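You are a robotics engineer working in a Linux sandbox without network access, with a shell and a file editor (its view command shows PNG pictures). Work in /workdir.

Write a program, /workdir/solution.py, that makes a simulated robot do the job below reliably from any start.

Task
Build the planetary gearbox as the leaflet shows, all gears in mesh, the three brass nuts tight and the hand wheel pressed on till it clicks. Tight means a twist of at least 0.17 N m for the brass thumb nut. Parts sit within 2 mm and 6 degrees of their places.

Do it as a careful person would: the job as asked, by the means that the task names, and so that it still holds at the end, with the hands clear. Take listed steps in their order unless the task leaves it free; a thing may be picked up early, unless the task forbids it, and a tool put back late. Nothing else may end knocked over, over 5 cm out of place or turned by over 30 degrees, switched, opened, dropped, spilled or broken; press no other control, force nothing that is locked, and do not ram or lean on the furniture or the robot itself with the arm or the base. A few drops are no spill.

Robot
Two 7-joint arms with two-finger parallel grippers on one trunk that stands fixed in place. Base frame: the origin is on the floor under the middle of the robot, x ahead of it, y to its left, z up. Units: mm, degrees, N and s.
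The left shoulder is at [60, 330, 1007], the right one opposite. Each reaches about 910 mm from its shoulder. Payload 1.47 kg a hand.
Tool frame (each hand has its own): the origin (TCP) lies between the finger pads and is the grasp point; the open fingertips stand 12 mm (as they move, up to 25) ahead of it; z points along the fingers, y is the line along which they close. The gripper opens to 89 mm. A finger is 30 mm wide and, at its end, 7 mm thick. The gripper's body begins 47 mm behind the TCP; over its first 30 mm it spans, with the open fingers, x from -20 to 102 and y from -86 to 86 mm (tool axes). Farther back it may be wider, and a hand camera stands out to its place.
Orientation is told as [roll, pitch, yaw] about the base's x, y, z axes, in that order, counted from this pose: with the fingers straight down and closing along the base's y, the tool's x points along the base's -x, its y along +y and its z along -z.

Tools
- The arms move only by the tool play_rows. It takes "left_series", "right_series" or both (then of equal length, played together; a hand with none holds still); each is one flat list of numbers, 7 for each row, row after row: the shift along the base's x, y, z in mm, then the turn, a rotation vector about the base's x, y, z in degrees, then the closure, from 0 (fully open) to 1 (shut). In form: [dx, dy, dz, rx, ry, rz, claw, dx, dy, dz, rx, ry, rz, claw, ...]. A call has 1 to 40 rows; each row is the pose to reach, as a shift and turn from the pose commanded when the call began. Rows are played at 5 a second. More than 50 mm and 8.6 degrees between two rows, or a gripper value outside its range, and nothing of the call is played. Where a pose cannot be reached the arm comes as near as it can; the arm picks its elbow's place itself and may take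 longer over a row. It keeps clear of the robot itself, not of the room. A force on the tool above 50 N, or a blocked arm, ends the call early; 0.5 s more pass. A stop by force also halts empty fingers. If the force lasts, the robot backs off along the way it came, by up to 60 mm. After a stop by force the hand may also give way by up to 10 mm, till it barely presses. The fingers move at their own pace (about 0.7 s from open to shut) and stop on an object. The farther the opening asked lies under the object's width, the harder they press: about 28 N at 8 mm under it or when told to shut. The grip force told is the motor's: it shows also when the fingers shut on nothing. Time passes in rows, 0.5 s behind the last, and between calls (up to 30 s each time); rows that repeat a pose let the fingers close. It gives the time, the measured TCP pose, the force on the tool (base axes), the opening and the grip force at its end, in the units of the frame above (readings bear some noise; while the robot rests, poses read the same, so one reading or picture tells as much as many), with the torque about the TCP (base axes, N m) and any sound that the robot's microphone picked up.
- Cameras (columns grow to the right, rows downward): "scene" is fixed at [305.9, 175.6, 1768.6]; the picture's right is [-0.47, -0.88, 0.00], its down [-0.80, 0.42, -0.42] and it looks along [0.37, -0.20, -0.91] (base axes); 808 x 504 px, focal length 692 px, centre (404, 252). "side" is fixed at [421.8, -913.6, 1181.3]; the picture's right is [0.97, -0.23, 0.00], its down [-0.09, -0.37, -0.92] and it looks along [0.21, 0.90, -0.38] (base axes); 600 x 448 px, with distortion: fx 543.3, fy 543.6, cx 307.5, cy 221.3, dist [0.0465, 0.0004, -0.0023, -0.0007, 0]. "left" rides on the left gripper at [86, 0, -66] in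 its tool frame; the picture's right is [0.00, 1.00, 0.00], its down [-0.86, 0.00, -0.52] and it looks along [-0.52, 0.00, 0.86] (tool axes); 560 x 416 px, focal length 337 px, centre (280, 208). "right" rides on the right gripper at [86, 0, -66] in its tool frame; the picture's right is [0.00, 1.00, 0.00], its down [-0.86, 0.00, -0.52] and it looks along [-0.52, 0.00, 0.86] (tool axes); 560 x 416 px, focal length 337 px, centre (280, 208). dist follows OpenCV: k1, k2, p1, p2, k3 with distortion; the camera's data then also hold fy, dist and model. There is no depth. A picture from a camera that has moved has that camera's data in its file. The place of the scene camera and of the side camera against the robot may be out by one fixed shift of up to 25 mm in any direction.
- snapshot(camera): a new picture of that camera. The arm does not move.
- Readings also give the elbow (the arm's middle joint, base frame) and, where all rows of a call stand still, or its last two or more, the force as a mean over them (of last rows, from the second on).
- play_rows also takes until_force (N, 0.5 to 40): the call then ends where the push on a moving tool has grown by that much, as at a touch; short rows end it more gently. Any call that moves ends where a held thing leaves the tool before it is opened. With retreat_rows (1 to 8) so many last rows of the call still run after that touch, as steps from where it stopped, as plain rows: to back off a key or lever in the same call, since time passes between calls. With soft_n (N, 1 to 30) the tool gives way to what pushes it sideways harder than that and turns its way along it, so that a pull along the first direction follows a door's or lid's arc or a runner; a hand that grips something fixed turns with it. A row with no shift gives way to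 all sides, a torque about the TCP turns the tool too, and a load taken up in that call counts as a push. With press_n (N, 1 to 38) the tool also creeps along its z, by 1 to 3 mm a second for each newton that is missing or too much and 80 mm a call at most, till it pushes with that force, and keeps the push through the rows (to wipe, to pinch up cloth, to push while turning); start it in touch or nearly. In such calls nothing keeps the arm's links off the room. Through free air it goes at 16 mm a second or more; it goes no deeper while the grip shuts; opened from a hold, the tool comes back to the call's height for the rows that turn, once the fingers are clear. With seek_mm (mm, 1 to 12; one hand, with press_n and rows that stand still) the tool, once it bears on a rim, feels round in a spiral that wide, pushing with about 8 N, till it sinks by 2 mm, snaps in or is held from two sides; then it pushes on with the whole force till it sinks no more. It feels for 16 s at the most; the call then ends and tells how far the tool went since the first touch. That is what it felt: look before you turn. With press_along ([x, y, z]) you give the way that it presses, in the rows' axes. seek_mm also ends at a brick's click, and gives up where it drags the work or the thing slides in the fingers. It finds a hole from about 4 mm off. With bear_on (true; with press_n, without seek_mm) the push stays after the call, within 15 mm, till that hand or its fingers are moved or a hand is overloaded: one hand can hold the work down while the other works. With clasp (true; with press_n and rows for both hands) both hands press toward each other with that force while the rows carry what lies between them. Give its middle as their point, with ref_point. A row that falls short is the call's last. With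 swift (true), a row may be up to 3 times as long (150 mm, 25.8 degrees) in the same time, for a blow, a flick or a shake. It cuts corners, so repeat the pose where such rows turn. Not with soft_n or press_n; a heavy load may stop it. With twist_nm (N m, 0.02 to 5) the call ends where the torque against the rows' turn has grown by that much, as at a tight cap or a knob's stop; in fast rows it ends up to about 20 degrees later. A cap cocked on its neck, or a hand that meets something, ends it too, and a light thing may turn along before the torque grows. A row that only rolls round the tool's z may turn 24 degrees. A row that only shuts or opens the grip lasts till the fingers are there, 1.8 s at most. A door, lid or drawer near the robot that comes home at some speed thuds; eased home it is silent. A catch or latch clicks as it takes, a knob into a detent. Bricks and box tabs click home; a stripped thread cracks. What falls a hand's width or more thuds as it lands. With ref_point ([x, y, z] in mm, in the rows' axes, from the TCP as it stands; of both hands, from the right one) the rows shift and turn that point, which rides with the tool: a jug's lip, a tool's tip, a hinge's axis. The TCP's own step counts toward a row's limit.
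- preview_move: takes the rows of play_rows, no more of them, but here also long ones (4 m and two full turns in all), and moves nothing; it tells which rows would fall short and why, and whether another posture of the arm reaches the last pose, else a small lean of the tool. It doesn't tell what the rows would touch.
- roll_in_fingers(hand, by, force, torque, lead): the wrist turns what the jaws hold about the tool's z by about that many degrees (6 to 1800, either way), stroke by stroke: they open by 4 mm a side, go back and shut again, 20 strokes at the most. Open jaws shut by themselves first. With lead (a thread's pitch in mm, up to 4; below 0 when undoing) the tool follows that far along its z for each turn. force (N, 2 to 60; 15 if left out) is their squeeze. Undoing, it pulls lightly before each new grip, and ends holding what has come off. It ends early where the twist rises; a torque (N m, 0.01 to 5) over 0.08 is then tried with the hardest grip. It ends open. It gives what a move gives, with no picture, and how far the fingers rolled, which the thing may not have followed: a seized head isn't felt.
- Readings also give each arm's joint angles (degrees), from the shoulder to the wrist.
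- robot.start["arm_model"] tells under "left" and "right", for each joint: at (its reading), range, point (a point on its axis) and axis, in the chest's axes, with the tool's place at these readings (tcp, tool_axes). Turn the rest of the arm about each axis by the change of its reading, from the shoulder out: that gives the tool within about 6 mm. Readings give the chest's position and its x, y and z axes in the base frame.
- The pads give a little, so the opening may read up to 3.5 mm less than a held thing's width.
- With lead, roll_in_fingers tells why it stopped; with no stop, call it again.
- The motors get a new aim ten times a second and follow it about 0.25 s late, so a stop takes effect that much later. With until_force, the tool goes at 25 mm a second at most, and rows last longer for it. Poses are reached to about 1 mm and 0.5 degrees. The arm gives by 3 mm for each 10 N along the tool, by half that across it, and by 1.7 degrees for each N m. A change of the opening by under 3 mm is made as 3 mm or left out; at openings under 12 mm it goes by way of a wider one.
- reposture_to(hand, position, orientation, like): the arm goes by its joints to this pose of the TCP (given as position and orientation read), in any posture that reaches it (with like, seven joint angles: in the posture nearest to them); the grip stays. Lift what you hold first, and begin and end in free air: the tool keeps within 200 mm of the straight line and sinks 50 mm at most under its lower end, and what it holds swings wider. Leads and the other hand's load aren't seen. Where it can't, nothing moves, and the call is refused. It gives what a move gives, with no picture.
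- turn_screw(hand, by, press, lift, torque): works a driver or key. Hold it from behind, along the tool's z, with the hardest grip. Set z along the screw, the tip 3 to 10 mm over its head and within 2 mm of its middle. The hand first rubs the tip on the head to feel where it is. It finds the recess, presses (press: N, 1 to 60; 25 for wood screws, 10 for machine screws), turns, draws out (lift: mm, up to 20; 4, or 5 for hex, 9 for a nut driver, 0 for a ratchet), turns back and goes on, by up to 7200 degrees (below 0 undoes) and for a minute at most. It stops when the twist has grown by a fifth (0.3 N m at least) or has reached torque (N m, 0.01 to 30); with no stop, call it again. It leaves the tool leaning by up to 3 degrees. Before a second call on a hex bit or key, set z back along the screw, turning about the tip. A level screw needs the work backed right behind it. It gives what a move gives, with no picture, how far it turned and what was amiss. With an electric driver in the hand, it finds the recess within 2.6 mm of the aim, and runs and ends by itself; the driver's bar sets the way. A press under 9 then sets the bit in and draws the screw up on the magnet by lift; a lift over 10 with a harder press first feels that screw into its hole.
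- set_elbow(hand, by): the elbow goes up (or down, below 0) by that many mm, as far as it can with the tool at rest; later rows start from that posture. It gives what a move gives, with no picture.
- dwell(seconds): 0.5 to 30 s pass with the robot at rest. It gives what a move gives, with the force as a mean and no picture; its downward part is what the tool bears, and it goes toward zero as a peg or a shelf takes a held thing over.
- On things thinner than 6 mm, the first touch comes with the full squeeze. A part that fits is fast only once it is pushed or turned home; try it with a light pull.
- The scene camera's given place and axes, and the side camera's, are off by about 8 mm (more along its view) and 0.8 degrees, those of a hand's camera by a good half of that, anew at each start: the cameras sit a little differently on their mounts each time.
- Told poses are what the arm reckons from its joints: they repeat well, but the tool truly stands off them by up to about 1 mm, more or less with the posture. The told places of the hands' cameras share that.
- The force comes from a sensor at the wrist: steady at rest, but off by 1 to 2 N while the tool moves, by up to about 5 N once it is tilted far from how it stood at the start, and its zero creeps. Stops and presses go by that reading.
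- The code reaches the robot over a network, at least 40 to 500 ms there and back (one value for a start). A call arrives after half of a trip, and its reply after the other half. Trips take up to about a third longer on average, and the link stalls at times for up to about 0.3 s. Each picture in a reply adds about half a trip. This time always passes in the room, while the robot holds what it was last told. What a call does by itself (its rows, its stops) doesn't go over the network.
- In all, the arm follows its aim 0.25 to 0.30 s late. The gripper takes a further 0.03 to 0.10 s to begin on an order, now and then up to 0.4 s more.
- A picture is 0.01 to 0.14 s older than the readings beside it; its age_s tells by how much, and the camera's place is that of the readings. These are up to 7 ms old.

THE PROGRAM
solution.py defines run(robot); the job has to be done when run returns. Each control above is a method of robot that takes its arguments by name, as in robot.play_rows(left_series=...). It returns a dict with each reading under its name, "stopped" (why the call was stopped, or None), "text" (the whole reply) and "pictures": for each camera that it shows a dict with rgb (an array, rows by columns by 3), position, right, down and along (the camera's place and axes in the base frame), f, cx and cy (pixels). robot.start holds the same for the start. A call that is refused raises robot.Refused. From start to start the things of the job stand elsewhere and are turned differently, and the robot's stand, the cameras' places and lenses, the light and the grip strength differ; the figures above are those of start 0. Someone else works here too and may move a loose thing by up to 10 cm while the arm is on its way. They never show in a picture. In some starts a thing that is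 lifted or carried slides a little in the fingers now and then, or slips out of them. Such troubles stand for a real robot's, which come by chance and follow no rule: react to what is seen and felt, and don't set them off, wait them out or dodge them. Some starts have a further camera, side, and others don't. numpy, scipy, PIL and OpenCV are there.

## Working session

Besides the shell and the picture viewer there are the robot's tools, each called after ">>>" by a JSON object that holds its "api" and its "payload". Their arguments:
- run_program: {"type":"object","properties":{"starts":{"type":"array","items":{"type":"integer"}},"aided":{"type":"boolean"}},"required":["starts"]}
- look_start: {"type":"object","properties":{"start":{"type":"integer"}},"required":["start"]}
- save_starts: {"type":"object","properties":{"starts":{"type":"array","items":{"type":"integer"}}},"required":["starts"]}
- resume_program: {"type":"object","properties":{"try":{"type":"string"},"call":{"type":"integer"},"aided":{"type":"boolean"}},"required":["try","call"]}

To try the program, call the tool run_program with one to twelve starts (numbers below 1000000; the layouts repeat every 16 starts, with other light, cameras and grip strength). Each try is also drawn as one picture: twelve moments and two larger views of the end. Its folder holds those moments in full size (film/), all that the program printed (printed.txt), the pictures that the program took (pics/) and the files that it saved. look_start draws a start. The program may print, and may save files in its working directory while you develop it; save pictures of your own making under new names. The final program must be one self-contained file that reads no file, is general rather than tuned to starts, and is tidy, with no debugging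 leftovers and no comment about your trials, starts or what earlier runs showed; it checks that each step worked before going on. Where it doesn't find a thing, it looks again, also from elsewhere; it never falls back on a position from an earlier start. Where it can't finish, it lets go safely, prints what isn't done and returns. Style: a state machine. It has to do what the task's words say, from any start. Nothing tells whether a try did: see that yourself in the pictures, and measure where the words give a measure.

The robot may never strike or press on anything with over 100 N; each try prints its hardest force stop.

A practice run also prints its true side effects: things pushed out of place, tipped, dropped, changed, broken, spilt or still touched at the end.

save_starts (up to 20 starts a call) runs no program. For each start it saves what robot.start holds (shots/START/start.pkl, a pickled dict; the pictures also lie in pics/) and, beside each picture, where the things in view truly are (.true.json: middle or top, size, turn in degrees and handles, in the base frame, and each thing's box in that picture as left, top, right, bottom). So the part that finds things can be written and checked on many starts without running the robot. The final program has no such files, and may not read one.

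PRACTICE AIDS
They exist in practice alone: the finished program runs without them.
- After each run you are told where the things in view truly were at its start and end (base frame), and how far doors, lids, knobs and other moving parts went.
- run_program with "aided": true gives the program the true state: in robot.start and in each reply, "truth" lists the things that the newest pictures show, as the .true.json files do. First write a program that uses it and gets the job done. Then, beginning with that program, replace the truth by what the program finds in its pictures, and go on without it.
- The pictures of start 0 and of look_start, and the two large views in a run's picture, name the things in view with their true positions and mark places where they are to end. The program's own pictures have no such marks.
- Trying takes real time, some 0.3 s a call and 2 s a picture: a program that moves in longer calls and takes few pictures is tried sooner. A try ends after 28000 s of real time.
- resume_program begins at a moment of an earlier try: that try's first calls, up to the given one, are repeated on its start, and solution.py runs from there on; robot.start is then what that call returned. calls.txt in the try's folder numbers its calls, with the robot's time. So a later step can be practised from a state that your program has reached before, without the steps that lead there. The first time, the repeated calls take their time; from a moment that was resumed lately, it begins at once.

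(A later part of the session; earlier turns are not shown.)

View /tmp/a.png

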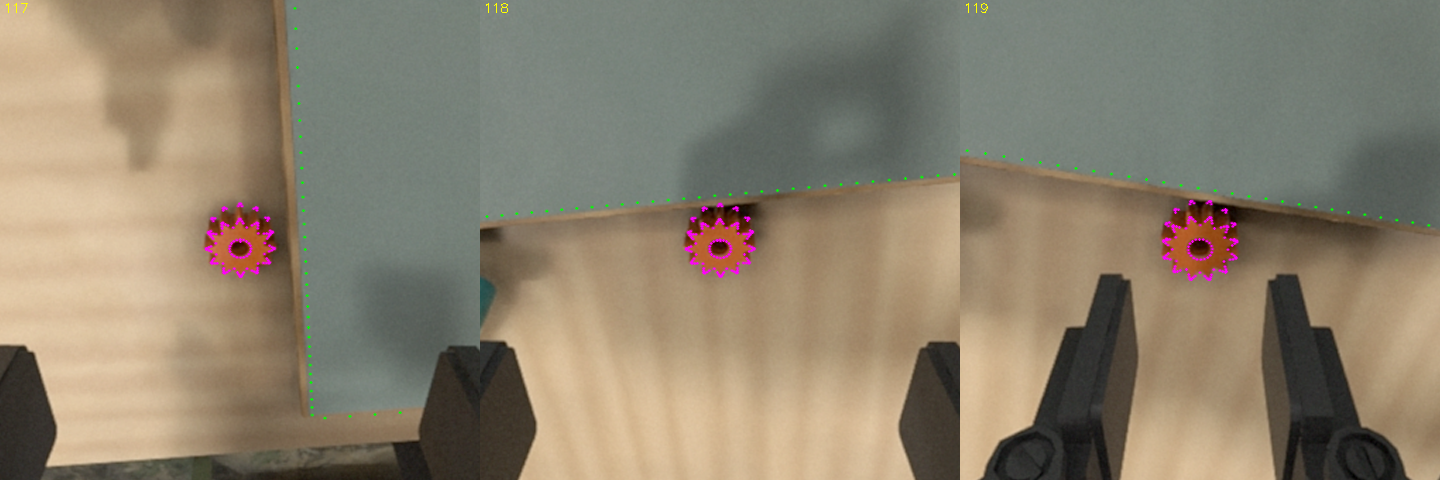

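```bash
cd /workdir; wc -l dev/src/*; ls runs | tail -15
```

```text
12 parallel starts at 419MB each were cut off (4GB box); now 226MB. run 021_start36 clean success.
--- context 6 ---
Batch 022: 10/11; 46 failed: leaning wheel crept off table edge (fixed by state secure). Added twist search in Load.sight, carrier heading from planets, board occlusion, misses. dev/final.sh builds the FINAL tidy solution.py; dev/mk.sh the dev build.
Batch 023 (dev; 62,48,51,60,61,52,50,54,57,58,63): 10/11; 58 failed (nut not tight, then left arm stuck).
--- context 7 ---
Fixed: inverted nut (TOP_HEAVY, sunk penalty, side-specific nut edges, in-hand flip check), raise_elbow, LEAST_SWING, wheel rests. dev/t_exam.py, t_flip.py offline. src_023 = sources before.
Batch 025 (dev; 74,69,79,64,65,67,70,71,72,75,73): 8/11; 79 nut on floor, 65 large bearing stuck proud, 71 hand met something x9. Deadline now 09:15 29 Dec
     9 dev/src/00_head.py
   105 dev/src/10_geom.py
   327 dev/src/20_models.py
   214 dev/src/30_vision.py
   174 dev/src/40_arm.py
   200 dev/src/50_bench.py
   185 dev/src/55_grasp.py
   474 dev/src/60_finding.py
   199 dev/src/70_setup.py
   153 dev/src/75_gearbox.py
   404 dev/src/80_skills.py
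   260 dev/src/90_job.py
  2704 total
023_start61
023_start62
023_start63
024_start10
025_start64
025_start65
025_start67
025_start69
025_start70
025_start71
025_start72
025_start73
025_start74
025_start75
025_start79
```

```bash
cd /workdir/dev/src; cat 00_head* 10_geom* 20_models*
```

```text
"""Build the planetary gearbox of the leaflet with two arms and their hand cameras.

The robot sets its hand cameras on the gearbox's base, takes stock of the bench, and brings the base within easy
reach. Then, for each step of the leaflet, it finds the part, takes it, lines it up by camera, lowers it by touch
and looks whether it sits. Planets are set to mesh before a ring goes over them, the nuts are twisted tight, and
the hand wheel is pressed until it clicks. After a mishap it looks at the bench anew and takes the step up again.

The class Job, at the end of the file, is the state machine.
"""
import functools
import itertools

import cv2
import numpy as np
from scipy.spatial.transform import Rotation

# ---------------------------------------------------------------- geometry
# Lengths are in mm and angles in degrees. A pose is a 4 x 4 matrix.

norm = np.linalg.norm
UP = np.array([0.0, 0.0, 1.0])
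FLAT = np.array([1.0, 1.0, 0.0])
TOOL_AT_REST = np.diag([-1.0, 1.0, -1.0])
HANGING = np.diag([1.0, -1.0, -1.0])


def vec(*values):
    return np.array(values, float)


def unit(v):
    return v / max(norm(v), 1e-9)


def wrap(angle, period=360.0):
    return (angle + period / 2) % period - period / 2


def bearing_of(v):
    return np.degrees(np.arctan2(v[1], v[0]))


def polar(radius, angle, z=0.0):
    return vec(radius * np.cos(np.radians(angle)), radius * np.sin(np.radians(angle)), z)


def turn(rotvec):
    return cv2.Rodrigues(np.radians(np.asarray(rotvec, float)))[0]


def rotvec_of(matrix):
    return Rotation.from_matrix(matrix).as_rotvec(degrees=True)


def frame(place=(0, 0, 0), axes=None):
    pose = np.eye(4)
    pose[:3, 3] = place
    if axes is not None:
        pose[:3, :3] = axes
    return pose


def spin(angle):
    return frame(axes=turn(UP * angle))


def shifted(pose, shift):
    return frame(pose[:3, 3] + shift, pose[:3, :3])


def inverse(pose):
    return frame(-pose[:3, 3] @ pose[:3, :3], pose[:3, :3].T)


def carry(pose, points):
    return points @ pose[:3, :3].T + pose[:3, 3]


def swing_to(axis):
    """The shortest turn, as a rotation vector, that brings the vertical onto an axis."""
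    side = vec(-axis[1], axis[0], 0)
    angle = np.degrees(np.arctan2(norm(side), axis[2]))
    return angle * (unit(side) if norm(side) > 1e-9 else vec(1, 0, 0))


def split(axes):
    """Axes as a heading about the vertical and a swing away from it."""
    swing = swing_to(axes[:, 2])
    return bearing_of((turn(-swing) @ axes)[:, 0]), swing


def join(heading, swing=(0, 0, 0)):
    return turn(swing) @ turn(UP * heading)


def heading_of(pose):
    return split(pose[:3, :3])[0]


def level_pose(pose):
    return frame(pose[:3, 3], join(heading_of(pose)))


def tilt_of(pose):
    return np.degrees(np.arccos(np.clip(pose[2, 2], -1, 1)))


def tool_axes(heading, swing=(0, 0, 0)):
    """Axes of a hand that points down, its camera toward the heading, then swung."""
    return join(heading, swing) @ HANGING


def angle_between(a, b):
    return np.degrees(np.arccos(np.clip(unit(a) @ unit(b), -1, 1)))
# ---------------------------------------------------------------- shapes of the parts

STUD_CIRCLE = 46.1
PIN_CIRCLE = 21.65
TOOTH_PITCH = 30.0
BOARD_HALF = vec(147, 317)
BOARD_THICKNESS = 14.0
LEAFLET_SIZE = vec(420, 297)
LEAFLET_LEAN = 30.0
SQUARE = np.array([(1.0, 1, 0), (-1, 1, 0), (-1, -1, 0), (1, -1, 0)])


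def thirds(radius):
    return [polar(radius, angle) for angle in (0, 120, 240)]


class Shape:
    """A part's edges and solid cylinders. Its origin is the middle of its foot, z is its axis."""

    def __init__(self, name, height, period=None, reversible=False):
        self.name = name
        self.height = height
        self.period = period
        self.reversible = reversible
        self.points = np.zeros((0, 3))
        self.tangents = np.zeros((0, 3))
        self.sides = np.zeros(0)
        self.walls = []
        self.solids = np.zeros((0, 6))
        self.skin = np.zeros((0, 3))

    def add(self, points, tangents, side=0):
        """Edge points; those with a side show only from above (1) or only from below (-1)."""
        self.points = np.vstack([self.points, points])
        self.tangents = np.vstack([self.tangents, tangents])
        self.sides = np.r_[self.sides, np.zeros(len(points)) + side]

    def circle(self, radius, z, at=(0, 0), count=None, phase=0.0, side=0):
        count = count or int(np.clip(radius * 3, 10, 80))
        a = (np.arange(count) + phase) * 2 * np.pi / count
        self.add(np.c_[at[0] + radius * np.cos(a), at[1] + radius * np.sin(a), 0 * a + z],
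                 np.c_[-np.sin(a), np.cos(a), 0 * a], side)

    def line(self, start, end, count):
        steps = (np.arange(count)[:, None] + 0.5) / count
        self.add(start + (end - start) * steps, np.tile(unit(end - start), (count, 1)))

    def polygon(self, corners, count):
        for k in range(len(corners)):
            self.line(vec(*corners[k - 1]), vec(*corners[k]), count)

    def flanks(self, teeth, tip, root, z, count):
        """Both flanks of each tooth; tip and root are (radius, half width)."""
        for k, side in itertools.product(range(teeth), (1, -1)):
            axes = turn(UP * 360 * k / teeth)
            self.line(axes @ vec(tip[0], side * tip[1], z), axes @ vec(root[0], side * root[1], z), count)

    def wall(self, radius, low, high, at=(0, 0)):
        """A round wall, whose outline depends on where it is seen from."""
        count = int(np.clip((high - low) / 2, 3, 14))
        self.walls += [(at[0], at[1], radius, z) for z in np.linspace(low, high, count)]

    def solid(self, radius, low, high, at=(0, 0), hole=0.0, core=None):
        """A cylinder of the part. Only its core hides things, where it has teeth."""
        self.solids = np.vstack([self.solids, [at[0], at[1], core or radius, hole, low, high]])
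        count = max(6, int(radius * 2.5))
        rim = np.array([polar(1, a) for a in np.arange(count) * 360 / count])
        rings = [(radius, z) for z in np.linspace(low, high, 2 + int((high - low) / 4))]
        rings += [(r, high) for r in np.arange(radius - 4, hole, -4)]
        self.skin = np.vstack([self.skin] + [rim * r + vec(at[0], at[1], z) for r, z in rings])

    def join(self, other, pose):
        """Take in another shape that stands upright."""
        self.add(carry(pose, other.points), other.tangents @ pose[:3, :3].T, other.sides)
        lift = pose[2, 3]
        self.walls += [(*carry(pose, vec(x, y, 0))[:2], radius, z + lift) for x, y, radius, z in other.walls]
        solids = [(*carry(pose, vec(x, y, 0))[:2], radius, hole, low + lift, high + lift)
                  for x, y, radius, hole, low, high in other.solids]
        self.solids = np.vstack([self.solids, solids])

    def edges_from(self, eye):
        """Edge points and their directions as seen from an eye given in the part's frame."""
        facing = self.sides * (eye[2] - self.points[:, 2]) >= 0
        points, tangents = self.points[facing], self.tangents[facing]
        if not self.walls:
            return points, tangents
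        x, y, radius, z = np.array(self.walls).T
        toward = np.arctan2(eye[1] - y, eye[0] - x)
        spread = np.arccos(np.minimum(1, radius / np.hypot(eye[0] - x, eye[1] - y)))
        outline = [np.c_[x + radius * np.cos(a), y + radius * np.sin(a), z]
                   for a in (toward + spread, toward - spread)]
        return np.vstack([points] + outline), np.vstack([tangents, np.tile(UP, (2 * len(x), 1))])

    def hides(self, points, eye, margin=-0.25):
        """Which points, given in the part's frame, the part hides from the eye."""
        x, y, radius, hole, low, high = self.solids.T[:, :, None]
        sight = eye - points
        rise = np.where(abs(sight[:, 2]) < 1e-6, 1e-6, sight[:, 2])
        ends = np.clip([(low - margin - points[:, 2]) / rise, (high + margin - points[:, 2]) / rise], 0, 1)
        first, last = ends.min(0), ends.max(0)
        dx, dy = points[:, 0] - x, points[:, 1] - y
        nearest = -(dx * sight[:, 0] + dy * sight[:, 1]) / (sight[:, 0] ** 2 + sight[:, 1] ** 2 + 1e-9)
        at_first, at_last, closest = (np.hypot(dx + sight[:, 0] * t, dy + sight[:, 1] * t)
                                      for t in (first, last, np.clip(nearest, first, last)))
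        through_hole = (hole > 0) & (np.maximum(at_first, at_last) <= hole - margin)
        return ((last > first) & (closest < radius + margin) & ~through_hole).any(0)

    def radius(self):
        return norm(self.skin[:, :2], axis=1).max()

    def size(self):
        """The radius of the ball round the part's middle that holds it."""
        return norm(self.skin - UP * self.height / 2, axis=1).max()

    def lowest(self, pose):
        return carry(pose, self.skin)[:, 2].min()

    def middle(self, pose):
        return carry(pose, UP * self.height / 2)

    def laid_on(self, floor, pose):
        """The pose, set level on a floor with the same face down."""
        way_up = np.sign(pose[2, 2])
        place = self.middle(pose) * FLAT + UP * (floor + (1 - way_up) * self.height / 2)
        return frame(place, turn(-swing_to(way_up * pose[:3, 2])) @ pose[:3, :3])

    def reversed(self, pose):
        return pose @ frame(UP * self.height, turn((180, 0, 0)))


def gear_teeth(shape, height, faces):
    for z in faces:
        shape.flanks(12, (12.0, 0.02), (9.5, 1.31), z, 3)
        shape.circle(11.4, z, count=12)
        shape.circle(8.6, z, count=12, phase=0.5)
    shape.solid(12.6, 0, height, hole=3.3 if shape.reversible else 0, core=10.5)


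def make_base():
    shape = Shape("base", 85.0, period=360)
    shape.polygon(SQUARE * 59.3 + UP * 10.3, 24)
    shape.circle(40.3, 36.0)
    shape.circle(16.3, 34.7)
    shape.solid(40.4, 27, 36.1, hole=16.9)
    for at in thirds(STUD_CIRCLE):
        shape.wall(2.78, 41, 79, at)
        shape.wall(7.8, 12, 31, at)
        shape.circle(2.0, 85, at)
        shape.solid(2.8, 33, 84.5, at)
        shape.circle(7.8, 35.5, at)
        shape.solid(7.8, 10, 35.5, at)
    plate = [(0, 0, 58.5, 0, 0, 9.5)] + [(x, y, 20, 0, 0, 9.5) for x, y, _ in SQUARE * 38.5]
    shape.solids = np.vstack([shape.solids, plate])
    grid = np.linspace(-60, 60, 31)
    plate = [(x, y, z) for x in grid for y in grid for z in (0, 5, 10)
             if z == 10 or max(abs(x), abs(y)) == 60]
    shape.skin = np.vstack([shape.skin, plate])
    return shape


def make_board():
    shape = Shape("board", 0.0)
    shape.polygon(SQUARE * (*BOARD_HALF, 0), 60)
    x, y = BOARD_HALF
    rim = [(u, side * y) for u in np.arange(-x, x, 3) for side in (1, -1)]
    rim += [(side * x, v) for v in np.arange(-y, y, 3) for side in (1, -1)]
    shape.skin = np.array([(u, v, z) for u, v in rim for z in (0, -BOARD_THICKNESS / 2)])
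    return shape


def make_leaflet():
    """The sheet lies in its own y-z plane, with the origin in the middle of its lower edge."""
    width, height = LEAFLET_SIZE
    shape = Shape("leaflet", height)
    shape.polygon([(0, y * width / 2, (z + 1) * height / 2) for y, z, _ in SQUARE], 40)
    shape.skin = np.array([(0, y, z) for y in np.linspace(-width / 2, width / 2, 60)
                           for z in np.linspace(0, height, 43)])
    return shape


def make_bearing(name, height, radius, seal, hole):
    shape = Shape(name, height, reversible=True)
    for z, rim in ((0, 0.3), (height, height - 0.3)):
        shape.circle(radius, rim)
        for r in (*seal, hole):
            shape.circle(r, z)
    shape.wall(radius, 1, height - 1)
    shape.solid(radius, 0.2, height - 0.2, hole=hole)
    return shape


def make_carrier(name, height, disc):
    shape = Shape(name, height, period=120)
    for z in disc:
        shape.circle(29.05, z)
    shape.solid(29.05, *disc)
    for at in thirds(PIN_CIRCLE):
        shape.wall(3.0, disc[1] + 1, height - 1.5, at)
        shape.circle(2.1, height, at)
        shape.solid(3.0, disc[1], height - 0.5, at)
    if name == "middle carrier":
        shape.solid(12.6, 0, disc[0], core=10.5)
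    else:
        shape.wall(7.4, 1, disc[0] - 1)
        shape.solid(7.4, 0, disc[0])
    return shape


def make_planet():
    shape = Shape("planet", 11.0, period=TOOTH_PITCH, reversible=True)
    gear_teeth(shape, 11.0, (0, 11.0))
    for z in (0, 11.0):
        shape.circle(3.7, z, count=20)
    return shape


def make_sun():
    shape = Shape("input sun", 49.0, period=TOOTH_PITCH)
    gear_teeth(shape, 11.5, (0, 11.5))
    shape.wall(3.9, 14, 46)
    shape.circle(2.9, 49, count=16)
    shape.circle(3.9, 48, count=16)
    shape.solid(3.95, 11.5, 48.5)
    return shape


def add_lugs(shape, height):
    for at in thirds(STUD_CIRCLE):
        for z in (0, height):
            shape.circle(7.85, z, at)
        shape.circle(3.4, height, at, count=14)
        shape.solid(7.85, 0, height, at, hole=3.4)


def make_ring():
    shape = Shape("ring", 18.0, period=120, reversible=True)
    for z in (0, 18.0):
        shape.circle(40.4, z)
    shape.flanks(36, (31.0, 0.0), (34.0, 1.8), 18.0, 2)
    shape.circle(30.7, 18.0, count=36)
    shape.circle(34.45, 18.0, count=36, phase=0.5)
    shape.solid(40.4, 0, 18.0, hole=31.0)
    add_lugs(shape, 18.0)
    return shape


def make_cover():
    shape = Shape("cover", 15.0, period=120)
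    for radius, z in ((40.3, 0), (40.3, 5.8), (15.8, 15), (11.1, 15), (5.8, 9)):
        shape.circle(radius, z)
    shape.solid(40.3, 0, 5.8)
    shape.solid(15.8, 5.8, 15, hole=11.1)
    add_lugs(shape, 5.8)
    return shape


def make_nut():
    shape = Shape("nut", 14.2)
    from_above = ((11.15, 14.2), (3.15, 14.2), (11.6, 4.9), (6.0, 0))
    from_below = ((11.7, 14.2), (11.15, 4.9), (6.1, 4.6), (6.1, 0), (3.05, 0))
    for side, circles in ((1, from_above), (-1, from_below)):
        for radius, z in circles:
            shape.circle(radius, z, count=36 if radius > 7 else 16, side=side)
    shape.wall(11.8, 6, 12.7)
    shape.wall(6.0, 0.8, 4.2)
    shape.solid(11.9, 4.9, 14.2, hole=3.15, core=11.15)
    shape.solid(6.0, 0, 4.9, hole=3.15)
    return shape


def make_tube(name, height, radius, hole, chamfer=0.0):
    shape = Shape(name, height, reversible=True)
    for z in (chamfer, height - chamfer):
        shape.circle(radius - chamfer / 4, z, count=32)
        shape.circle(hole, z, count=20)
    shape.wall(radius, 1, height - 1)
    shape.solid(radius, 0, height, hole=hole)
    return shape


def make_wheel():
    shape = Shape("hand wheel", 19.5, period=TOOTH_PITCH)
    for z in (10.2, 19.5):
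        shape.flanks(12, (23.7, 0.3), (21.4, 4.6), z, 3)
    shape.circle(9.5, 0)
    shape.wall(9.5, 1, 9)
    shape.solid(23.7, 10.2, 19.5, core=21.4)
    shape.solid(9.5, 0, 10.2)
    return shape


BOARD = make_board()
LEAFLET = make_leaflet()
BASE = make_base()
LARGE_BEARING = make_bearing("large bearing", 8.0, 15.85, (9.6, 13.8), 7.35)
SMALL_BEARING = make_bearing("small bearing", 7.0, 10.8, (5.55, 9.25), 3.9)
OUTPUT_CARRIER = make_carrier("output carrier", 34.0, (19.4, 24.2))
MIDDLE_CARRIER = make_carrier("middle carrier", 28.0, (12.3, 17.1))
PLANET = make_planet()
SUN = make_sun()
RING = make_ring()
COVER = make_cover()
NUT = make_nut()
SPACER = make_tube("spacer", 10.0, 7.4, 4.05, chamfer=0.5)
STAND = make_tube("stand", 20.0, 15.0, 7.8)
WHEEL = make_wheel()


def fingertip(gap):
    """How far the fingertips stand ahead of the TCP at an opening."""
    return np.interp(gap, (0, 12.8, 26.8, 44.8, 66.8, 78, 89), (25, 25.4, 25.1, 23.4, 19.6, 16.4, 12.2))


@functools.lru_cache(maxsize=64)
def gripper_boxes(gap):
    """The hand as boxes in the tool frame, each as (low corner, high corner); the camera is last."""
    tip, y = fingertip(gap), gap / 2
    finger = [(15, y, y + 7, tip - 40, tip), (7.5, y + 7, y + 13, tip - 45, tip - 9),
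              (13.5, y + 3, y + 19, tip - 53, tip - 39)]
    finger += [(7, y + 3, y + 19 + 10 * k, tip - 60 - 8 * k, tip - 37 - 7.5 * k) for k in (1, 2, 3)]
    boxes = [((-x, min(s * a, s * b), low), (x, max(s * a, s * b), high))
             for x, a, b, low, high in finger for s in (1, -1)]
    boxes += [((-28, -53, -110), (28, 53, -46)), ((-55, -45, -250), (45, 45, -80)),
              ((20, -48, -95), (104, 48, -53))]
    return np.array(boxes, float)
```

```bash
cd /workdir/dev/src; cat 30_vision* 40_arm*
```

```text
# ---------------------------------------------------------------- pictures and edge fitting


class View:
    """A picture with its camera's place and the hand that took it. Clarity is the share of edges that it can show."""

    def __init__(self, picture, mount=None, tool=None, gap=0.0, clarity=1.0):
        self.rgb = picture["rgb"]
        self.focal = picture["f"]
        self.centre = vec(picture["cx"] - 0.5, picture["cy"] - 0.5)
        self.size = vec(self.rgb.shape[1], self.rgb.shape[0])
        u, _, vt = np.linalg.svd(np.array([picture["right"], picture["down"], picture["along"]]).T)
        self.told = frame(picture["position"], u @ vt)
        self.tool = tool
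        self.gap = gap
        self.clarity = clarity
        self.tone = cv2.GaussianBlur(np.sqrt(self.rgb.astype(np.float32) + 4) * 16, (0, 0), 0.6)
        self.board = self.known = self.wooden = self.on_side = self.foreground = self.tints = self.likeness = None
        self.remount(np.eye(4) if mount is None else mount)

    def colours(self):
        """The picture as the logarithms of its green, and of the ratios of red and blue to that."""
        logs = cv2.GaussianBlur(np.log(self.rgb.astype(np.float32) + 6), (0, 0), 0.8)
        return logs[..., 1], logs[..., ::2] - logs[..., 1:2]

    def remount(self, mount):
        pose = self.told @ mount
        self.axes, self.eye = pose[:3, :3], pose[:3, 3]

    def project(self, points):
        local = (points - self.eye) @ self.axes
        return self.focal * local[..., :2] / np.maximum(local[..., 2:], 1.0) + self.centre

    def rays(self, pixels):
        flat = (np.asarray(pixels, float) - self.centre) / self.focal
        return np.concatenate([flat, np.ones_like(flat[..., :1])], -1) @ self.axes.T

    def on_level(self, pixels, z):
        rays = self.rays(pixels)
        return self.eye + rays * (z - self.eye[2]) / rays[..., 2:]

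    def pixels(self, step=1):
        return np.stack(np.meshgrid(*(np.arange((step - 1) / 2, n, step) for n in self.size)), -1)

    def lookup(self, image, points):
        """An image's values where the points show; nought outside it."""
        grid = np.clip(self.project(points), -9, 9999).astype(np.float32)
        return cv2.remap(image, grid[..., 0], grid[..., 1], cv2.INTER_LINEAR)

    def scale(self, place):
        """Pixels to a mm at a place."""
        return self.focal / max((place - self.eye) @ self.axes[:, 2], 20)

    def behind_fingers(self, points, margin=1.0):
        if self.tool is None:
            return np.zeros(len(points), bool)
        to_tool = inverse(self.tool)
        local, eye = carry(to_tool, points), carry(to_tool, self.eye)
        boxes = gripper_boxes(self.gap)[:-1, :, None] + vec(-margin, margin)[:, None, None]
        sight = eye - local
        ends = (boxes - local) / np.where(abs(sight) < 1e-6, 1e-6, sight)
        enter, leave = ends.min(1).max(-1), ends.max(1).min(-1)
        return ((leave > np.maximum(enter, 0)) & (enter < 1)).any(0)

    def behind_board(self, points):
        """Which points lie beside the board and are hidden by its edge."""
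        if self.board is None:
            return np.zeros(len(points), bool)
        top = self.board[2, 3]
        crossings = points + (self.eye - points) * (top - points[:, 2:]) / (self.eye[2] - points[:, 2:])
        over = (abs(carry(inverse(self.board), np.array([points, crossings]))[..., :2]) < BOARD_HALF).all(-1)
        return (points[:, 2] < top - 1) & ~over[0] & over[1]

    def shows(self, points, others=()):
        """Which points lie in the picture, hidden neither by the hand nor by other things."""
        pixels = self.project(points)
        seen = (pixels > 3).all(1) & (pixels < self.size - 4).all(1)
        seen &= ~self.behind_fingers(points) & ~self.behind_board(points)
        for shape, pose in others:
            to_part = inverse(pose)
            seen &= ~shape.hides(carry(to_part, points), carry(to_part, self.eye), margin=0.3)
        return seen

    def outline(self, shape, pose, others=()):
        """The part's visible edge points, with their pixels and the edges' normals in the picture."""
        eye = carry(inverse(pose), self.eye)
        local, tangents = shape.edges_from(eye)
        points = carry(pose, local)
        seen = ~shape.hides(local, eye) & self.shows(points, others)
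        points, tangents = points[seen], tangents[seen] @ pose[:3, :3].T
        pixels = self.project(points)
        along = self.project(points + 0.1 * tangents) - pixels
        normals = along[:, ::-1] * (1, -1) / np.maximum(norm(along, axis=1), 1e-9)[:, None]
        return points, pixels, normals

    def sample(self, pixels):
        grid = pixels.astype(np.float32)
        return cv2.remap(self.tone, grid[..., 0], grid[..., 1], cv2.INTER_CUBIC, borderMode=cv2.BORDER_REPLICATE)

    def nearest_edges(self, pixels, normals, span):
        """For each pixel the offset of the likeliest edge along its normal, and that edge's weight."""
        steps = np.arange(-span - 1, span + 1.01, 0.5)
        profile = self.sample(pixels[:, None] + normals[:, None] * steps[:, None])
        slope = norm(profile[:, 2:] - profile[:, :-2], axis=2) / 1.73
        before, here, after = slope[:, :-2], slope[:, 1:-1], slope[:, 2:]
        peak = (here > before) & (here >= after) & (here > 3)
        offset = steps[2:-2] + 0.25 * (before - after) / np.minimum(before - 2 * here + after, -1e-6)
        merit = np.where(peak, np.minimum(here, 25) * np.exp(-0.5 * (offset / (0.6 * span)) ** 2), 0)
        rows, best = np.arange(len(pixels)), merit.argmax(1)
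        found = merit[rows, best] > 0
        return np.where(found, offset[rows, best], 0), np.where(found, np.minimum(here[rows, best], 20) / 20, 0)

    def pixel_gradient(self, points, normals):
        """How each point's pixel moves along its normal as the point moves in space."""
        local = (points - self.eye) @ self.axes
        depth = local[:, 2:]
        return (self.focal / depth * np.c_[normals, -(normals * local[:, :2]).sum(1)[:, None] / depth]) @ self.axes.T


FREE = vec(30, 30, 30, 60, 60, 60)


def nudged(pose, pivot, basis, step):
    """The pose shifted and turned about a pivot by a step given in the basis' axes."""
    rotation = turn(basis @ step[3:])
    return frame(pivot + basis @ step[:3] + rotation @ (pose[:3, 3] - pivot), rotation @ pose[:3, :3])


def edge_equations(view, shape, pose, others, span):
    """Visible edge points with the rate, offset and weight of each one's pull."""
    points, pixels, normals = view.outline(shape, pose, others)
    if not len(points):
        return points, points, np.zeros(0), np.zeros(0)
    return (points, view.pixel_gradient(points, normals)) + view.nearest_edges(pixels, normals, span)


def robust_step(rates, offsets, weights, span, slack, drift):
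    """Least squares step with far edges played down, held back by a prior."""
    step = np.zeros(len(slack))
    prior = 1 / slack ** 2
    for scale in (0.5 * span, 0.3 * span, 0.2 * span):
        weighted = rates * (weights / (1 + ((offsets - rates @ step) / scale) ** 2))[:, None]
        step = np.linalg.solve(weighted.T @ rates + np.diag(prior), weighted.T @ offsets - prior * drift)
    return step


def fit_with_play(shape, pose, views, slack=FREE, spans=(6, 4, 3, 2, 2), others=(), basis=np.eye(3), play=0.6):
    """Pull a part's pose onto the edges in the views. The slack is its freedom in the basis' axes.

    Each view may be out by some play; the part as each one sees it is returned too.
    """
    count = len(views)
    slack = np.r_[slack, np.full(2 * count, play if count > 1 else 1e-3)]
    drift = np.zeros(len(slack))
    for span in spans:
        pivot, found = shape.middle(pose), []
        for k, view in enumerate(views):
            shift = view.axes[:, :2] @ drift[6 + 2 * k:8 + 2 * k]
            points, rates, offsets, weights = edge_equations(view, shape, shifted(pose, shift), others, span)
            own = np.kron(np.eye(count)[k], rates @ view.axes[:, :2])
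            rates = np.c_[rates @ basis, np.radians(np.cross(points - pivot - shift, rates) @ basis), own]
            found.append((rates, offsets, weights))
        step = robust_step(*(np.concatenate(column) for column in zip(*found)), span, slack, drift)
        pose, drift = nudged(pose, pivot, basis, step[:6]), drift + step
    return pose, [shifted(pose, view.axes[:, :2] @ shift) for view, shift in zip(views, drift[6:].reshape(-1, 2))]


def fit(*args, **options):
    return fit_with_play(*args, **options)[0]


def confirmed(view, shape, pose, others=(), span=2):
    """For each visible edge point of the part, how well the view confirms it, from 0 to 1."""
    _, pixels, normals = view.outline(shape, pose, others)
    if not len(pixels):
        return np.zeros(0)
    offset, weight = view.nearest_edges(pixels, normals, span)
    return np.minimum(1, 3 * weight) * np.exp(-(offset / (0.45 * span)) ** 2) / view.clarity


def support(shape, pose, views, others=(), span=2):
    """The share of the part's visible edges that the views confirm."""
    shares = np.concatenate([confirmed(view, shape, pose, others, span) for view in views])
    return shares.sum() / max(len(shares), 25)


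def sighting_equations(view, pose, pixels):
    """Like edge_equations, but toward the pixels at which the base's points are known to show."""
    points = np.repeat(carry(pose, BASE.points), 2, 0)
    normals = np.tile(np.eye(2), (len(pixels), 1))
    offsets = (pixels - view.project(points[::2])).ravel()
    return points, view.pixel_gradient(points, normals), offsets, np.full(len(points), 0.2)


def calibrate(views, sightings, pose, level_known):
    """Fit the base's pose and the hand camera's true mount together, from the base as seen in each view."""
    slack = vec(30, 30, 0.001 if level_known else 30, 0.001, 0.001, 30, 6, 6, 6, 1, 1, 1)
    shown = [view.project(carry(sighting, BASE.points)) for view, sighting in zip(views, sightings)]
    mount, drift = np.eye(4), np.zeros(12)
    for span in (60, 30, 15, 6, 4, 3, 2, 2, 2):
        found = []
        for view, pixels in zip(views, shown):
            view.remount(mount)
            points, rates, offsets, weights = (sighting_equations(view, pose, pixels) if span > 10
                                               else edge_equations(view, BASE, pose, (), span))
            rates = np.c_[rates, np.radians(np.cross(points - pose[:3, 3], rates)),
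                          -rates @ view.axes, -np.radians(np.cross(points - view.eye, rates) @ view.axes)]
            found.append((rates, offsets, weights))
        step = robust_step(*(np.concatenate(column) for column in zip(*found)), span, slack, drift)
        pose, drift = nudged(pose, pose[:3, 3], np.eye(3), step[:6]), drift + step
        mount = mount @ frame(step[6:9], turn(step[9:]))
    for view in views:
        view.remount(mount)
    return pose, mount
# ---------------------------------------------------------------- the arms

WIDEST = 89.0
WRIST_TO_TCP = 247.0
WRIST_OFFSET = 76.0
UPPER_ARM, FOREARM, FOREARM_BEND = 297.7, 351.2, 12.75
ELBOW_CREEP = 35.0


class Trouble(Exception):
    """A step did not go as planned."""


class Arm:
    """One arm with its hand and hand camera."""

    def __init__(self, robot, side):
        self.robot = robot
        self.side = side
        self.sign = 1 if side == "left" else -1
        self.reply = robot.start
        self.shoulder = vec(*robot.start["chest position"]) + robot.start["arm_model"][side]["point"][0]
        self.trim = 0 * UP
        self.aim = self.pose
        self.opening = min(self.gap, WIDEST)
        self.mount = np.eye(4)
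        self.clarity = 1.0
        self.sounds = ""
        self.camera = inverse(self.pose) @ View(robot.start["pictures"][side]).told

    def reading(self, name):
        return self.reply[f"{self.side}_{name}"]

    @property
    def pose(self):
        axes = Rotation.from_euler("xyz", self.reading("orientation"), degrees=True).as_matrix()
        return frame(self.reading("position") + self.trim, axes @ TOOL_AT_REST)

    @property
    def gap(self):
        return self.reading("finger_gap")

    @property
    def force(self):
        return vec(*self.reading("wrist_force"))

    def azimuth(self, place):
        return bearing_of(place - self.shoulder)

    def spare_reach(self, tool):
        wrist = tool[:3, 3] - WRIST_TO_TCP * tool[:3, 2] - self.shoulder
        along = wrist @ tool[:3, 2]
        return UPPER_ARM + FOREARM - np.hypot(along, norm(wrist - along * tool[:3, 2]) - WRIST_OFFSET)

    def reaches(self, tool, spare=10.0, roll=148.0):
        """Whether the arm takes this pose with its elbow up and its wrist clear of its limits."""
        if self.spare_reach(tool) < spare:
            return False
        z = tool[:3, 2]
        flange = tool[:3, 3] - WRIST_TO_TCP * z - self.shoulder
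        forearm = unit(flange)
        for _ in range(3):
            wrist = flange - WRIST_OFFSET * unit(forearm - (forearm @ z) * z)
            cosine = (wrist @ wrist + FOREARM ** 2 - UPPER_ARM ** 2) / (2 * norm(wrist) * FOREARM)
            droop = np.degrees(np.arccos(np.clip(cosine, -1, 1))) + FOREARM_BEND
            forearm = turn(unit(np.cross(UP, wrist)) * droop) @ unit(wrist)
        return (norm(wrist[:2]) > 230 and cosine < 0.995 and 22 < angle_between(forearm, z) < 150
                and angle_between(forearm - (forearm @ z) * z, tool[:3, 0]) < roll)

    def correct(self, shift):
        """From now on, take the told poses to be out by a further shift."""
        self.trim = self.trim + shift
        self.aim = shifted(self.aim, shift)

    def took(self, reply):
        """Keep the reply of a call that leaves the commanded pose where the tool stands."""
        self.reply = reply
        self.aim = self.pose
        self.sounds += str(reply.get("heard", ""))
        return reply

    def play(self, poses, opening=None, **options):
        """Play the poses as rows. Tells whether the last one was reached."""
        self.opening = self.opening if opening is None else float(np.clip(opening, 0, WIDEST))
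        rows = [float(value) for pose in poses for value in (
            *(pose[:3, 3] - self.aim[:3, 3]), *rotvec_of(pose[:3, :3] @ self.aim[:3, :3].T),
            1 - self.opening / WIDEST)]
        self.took(self.robot.play_rows(**{self.side + "_series": rows}, **options))
        miss = inverse(self.pose) @ poses[-1]
        arrived = (not self.reply["stopped"] and "press_n" not in options
                   and norm(miss[:3, 3]) < 6 and norm(rotvec_of(miss[:3, :3])) < 2.5)
        if arrived and (norm(miss[:3, 3]) < 2 or norm(self.force) > 2.5):
            self.aim = poses[-1]
        return arrived

    def path(self, start, goal, stride=45.0, twist=8.0):
        """Poses along a straight line that turn the hand the way its wrist allows."""
        ends = []
        for pose in (start, goal):
            heading, swing = split(pose[:3, :3] @ HANGING)
            azimuth = self.azimuth(pose[:3, 3])
            ends.append(np.r_[pose[:3, 3], azimuth + wrap(heading - azimuth), swing])
        change = ends[1] - ends[0]
        count = int(np.ceil(max(1, norm(change[:3]) / stride, (abs(change[3]) + norm(change[4:])) / twist)))
        steps = [ends[0] + change * k / count for k in range(1, count + 1)]
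        return [frame(step[:3], tool_axes(step[3], step[4:])) for step in steps]

    def follow(self, poses, opening=None, **options):
        return all(self.play(poses[k:k + 40], opening, **options) for k in range(0, len(poses), 40))

    def move(self, goal, opening=None, stride=45.0, **options):
        return self.follow(self.path(self.aim, goal, stride), opening, **options)

    def shift(self, shift, stride=45.0, **options):
        return self.move(shifted(self.aim, shift), stride=stride, **options)

    def set_fingers(self, opening):
        self.play([self.aim] * 2, opening)

    def within_reach(self, tool):
        """The pose, drawn toward the shoulder as far as it has to be."""
        while self.spare_reach(tool) < 8:
            tool = shifted(tool, -3 * unit((tool[:3, 3] - self.shoulder) * FLAT))
        return tool

    def unload(self):
        """Rise until the hand no longer presses."""
        for _ in range(4):
            if self.force[2] < 2:
                break
            self.play([shifted(self.aim, UP * self.force[2] * 0.65)])
        self.aim = self.pose

    def settle(self, goal, radius=1.5):
        """Circle in on a pose, which frees the joints of their friction, until the tool is truly there."""
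        aim = goal
        for _ in range(2):
            swirl = [shifted(aim, polar(radius, 72 * k) * (1 - k / 12)) for k in range(13)]
            self.follow(self.path(self.aim, aim, 4.0) + swirl)
            miss = goal[:3, 3] - self.pose[:3, 3]
            if norm(miss[:2]) < 0.4 and abs(miss[2]) < 1.2:
                break
            aim = shifted(aim, np.clip(0.8 * miss, -3, 3))

    def raise_elbow(self):
        """The elbow creeps outward and down as the arm works. Bring it back up while the tool stays."""
        for _ in range(2):
            if abs(self.reading("joint angles")[2]) > ELBOW_CREEP:
                self.took(self.robot.set_elbow(hand=self.side, by=300))

    def rest_pose(self):
        place = self.shoulder + polar(450, 20 * self.sign, -10)
        return frame(place, tool_axes(self.azimuth(place)))

    def reposture(self):
        """Go by the joints to the rest pose, with the elbow up and the wrist in the middle of its range."""
        pose = self.rest_pose()
        orientation = Rotation.from_matrix(pose[:3, :3] @ TOOL_AT_REST).as_euler("xyz", degrees=True)
        self.took(self.robot.reposture_to(hand=self.side, position=pose[:3, 3].tolist(),
                                          orientation=orientation.tolist(), like=[-20, -10, 0, 120, 0, 68, 0]))

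    def look(self):
        picture = self.robot.snapshot(camera=self.side)["pictures"][self.side]
        picture = dict(picture, position=picture["position"] + self.trim)
        return View(picture, self.mount, self.pose, self.gap, self.clarity)

    def viewpoint(self, target, distance, heading, swing=(0, 0, 0)):
        """The hand's pose that has the target in the middle of its camera's picture."""
        axes = tool_axes(heading, swing)
        return frame(target - axes @ carry(self.camera, UP * distance), axes)

    def lean(self, place, angle):
        """The swing that lets the fingers point away from the shoulder, which adds reach."""
        return angle * np.cross(unit((place - self.shoulder) * FLAT), UP)
```

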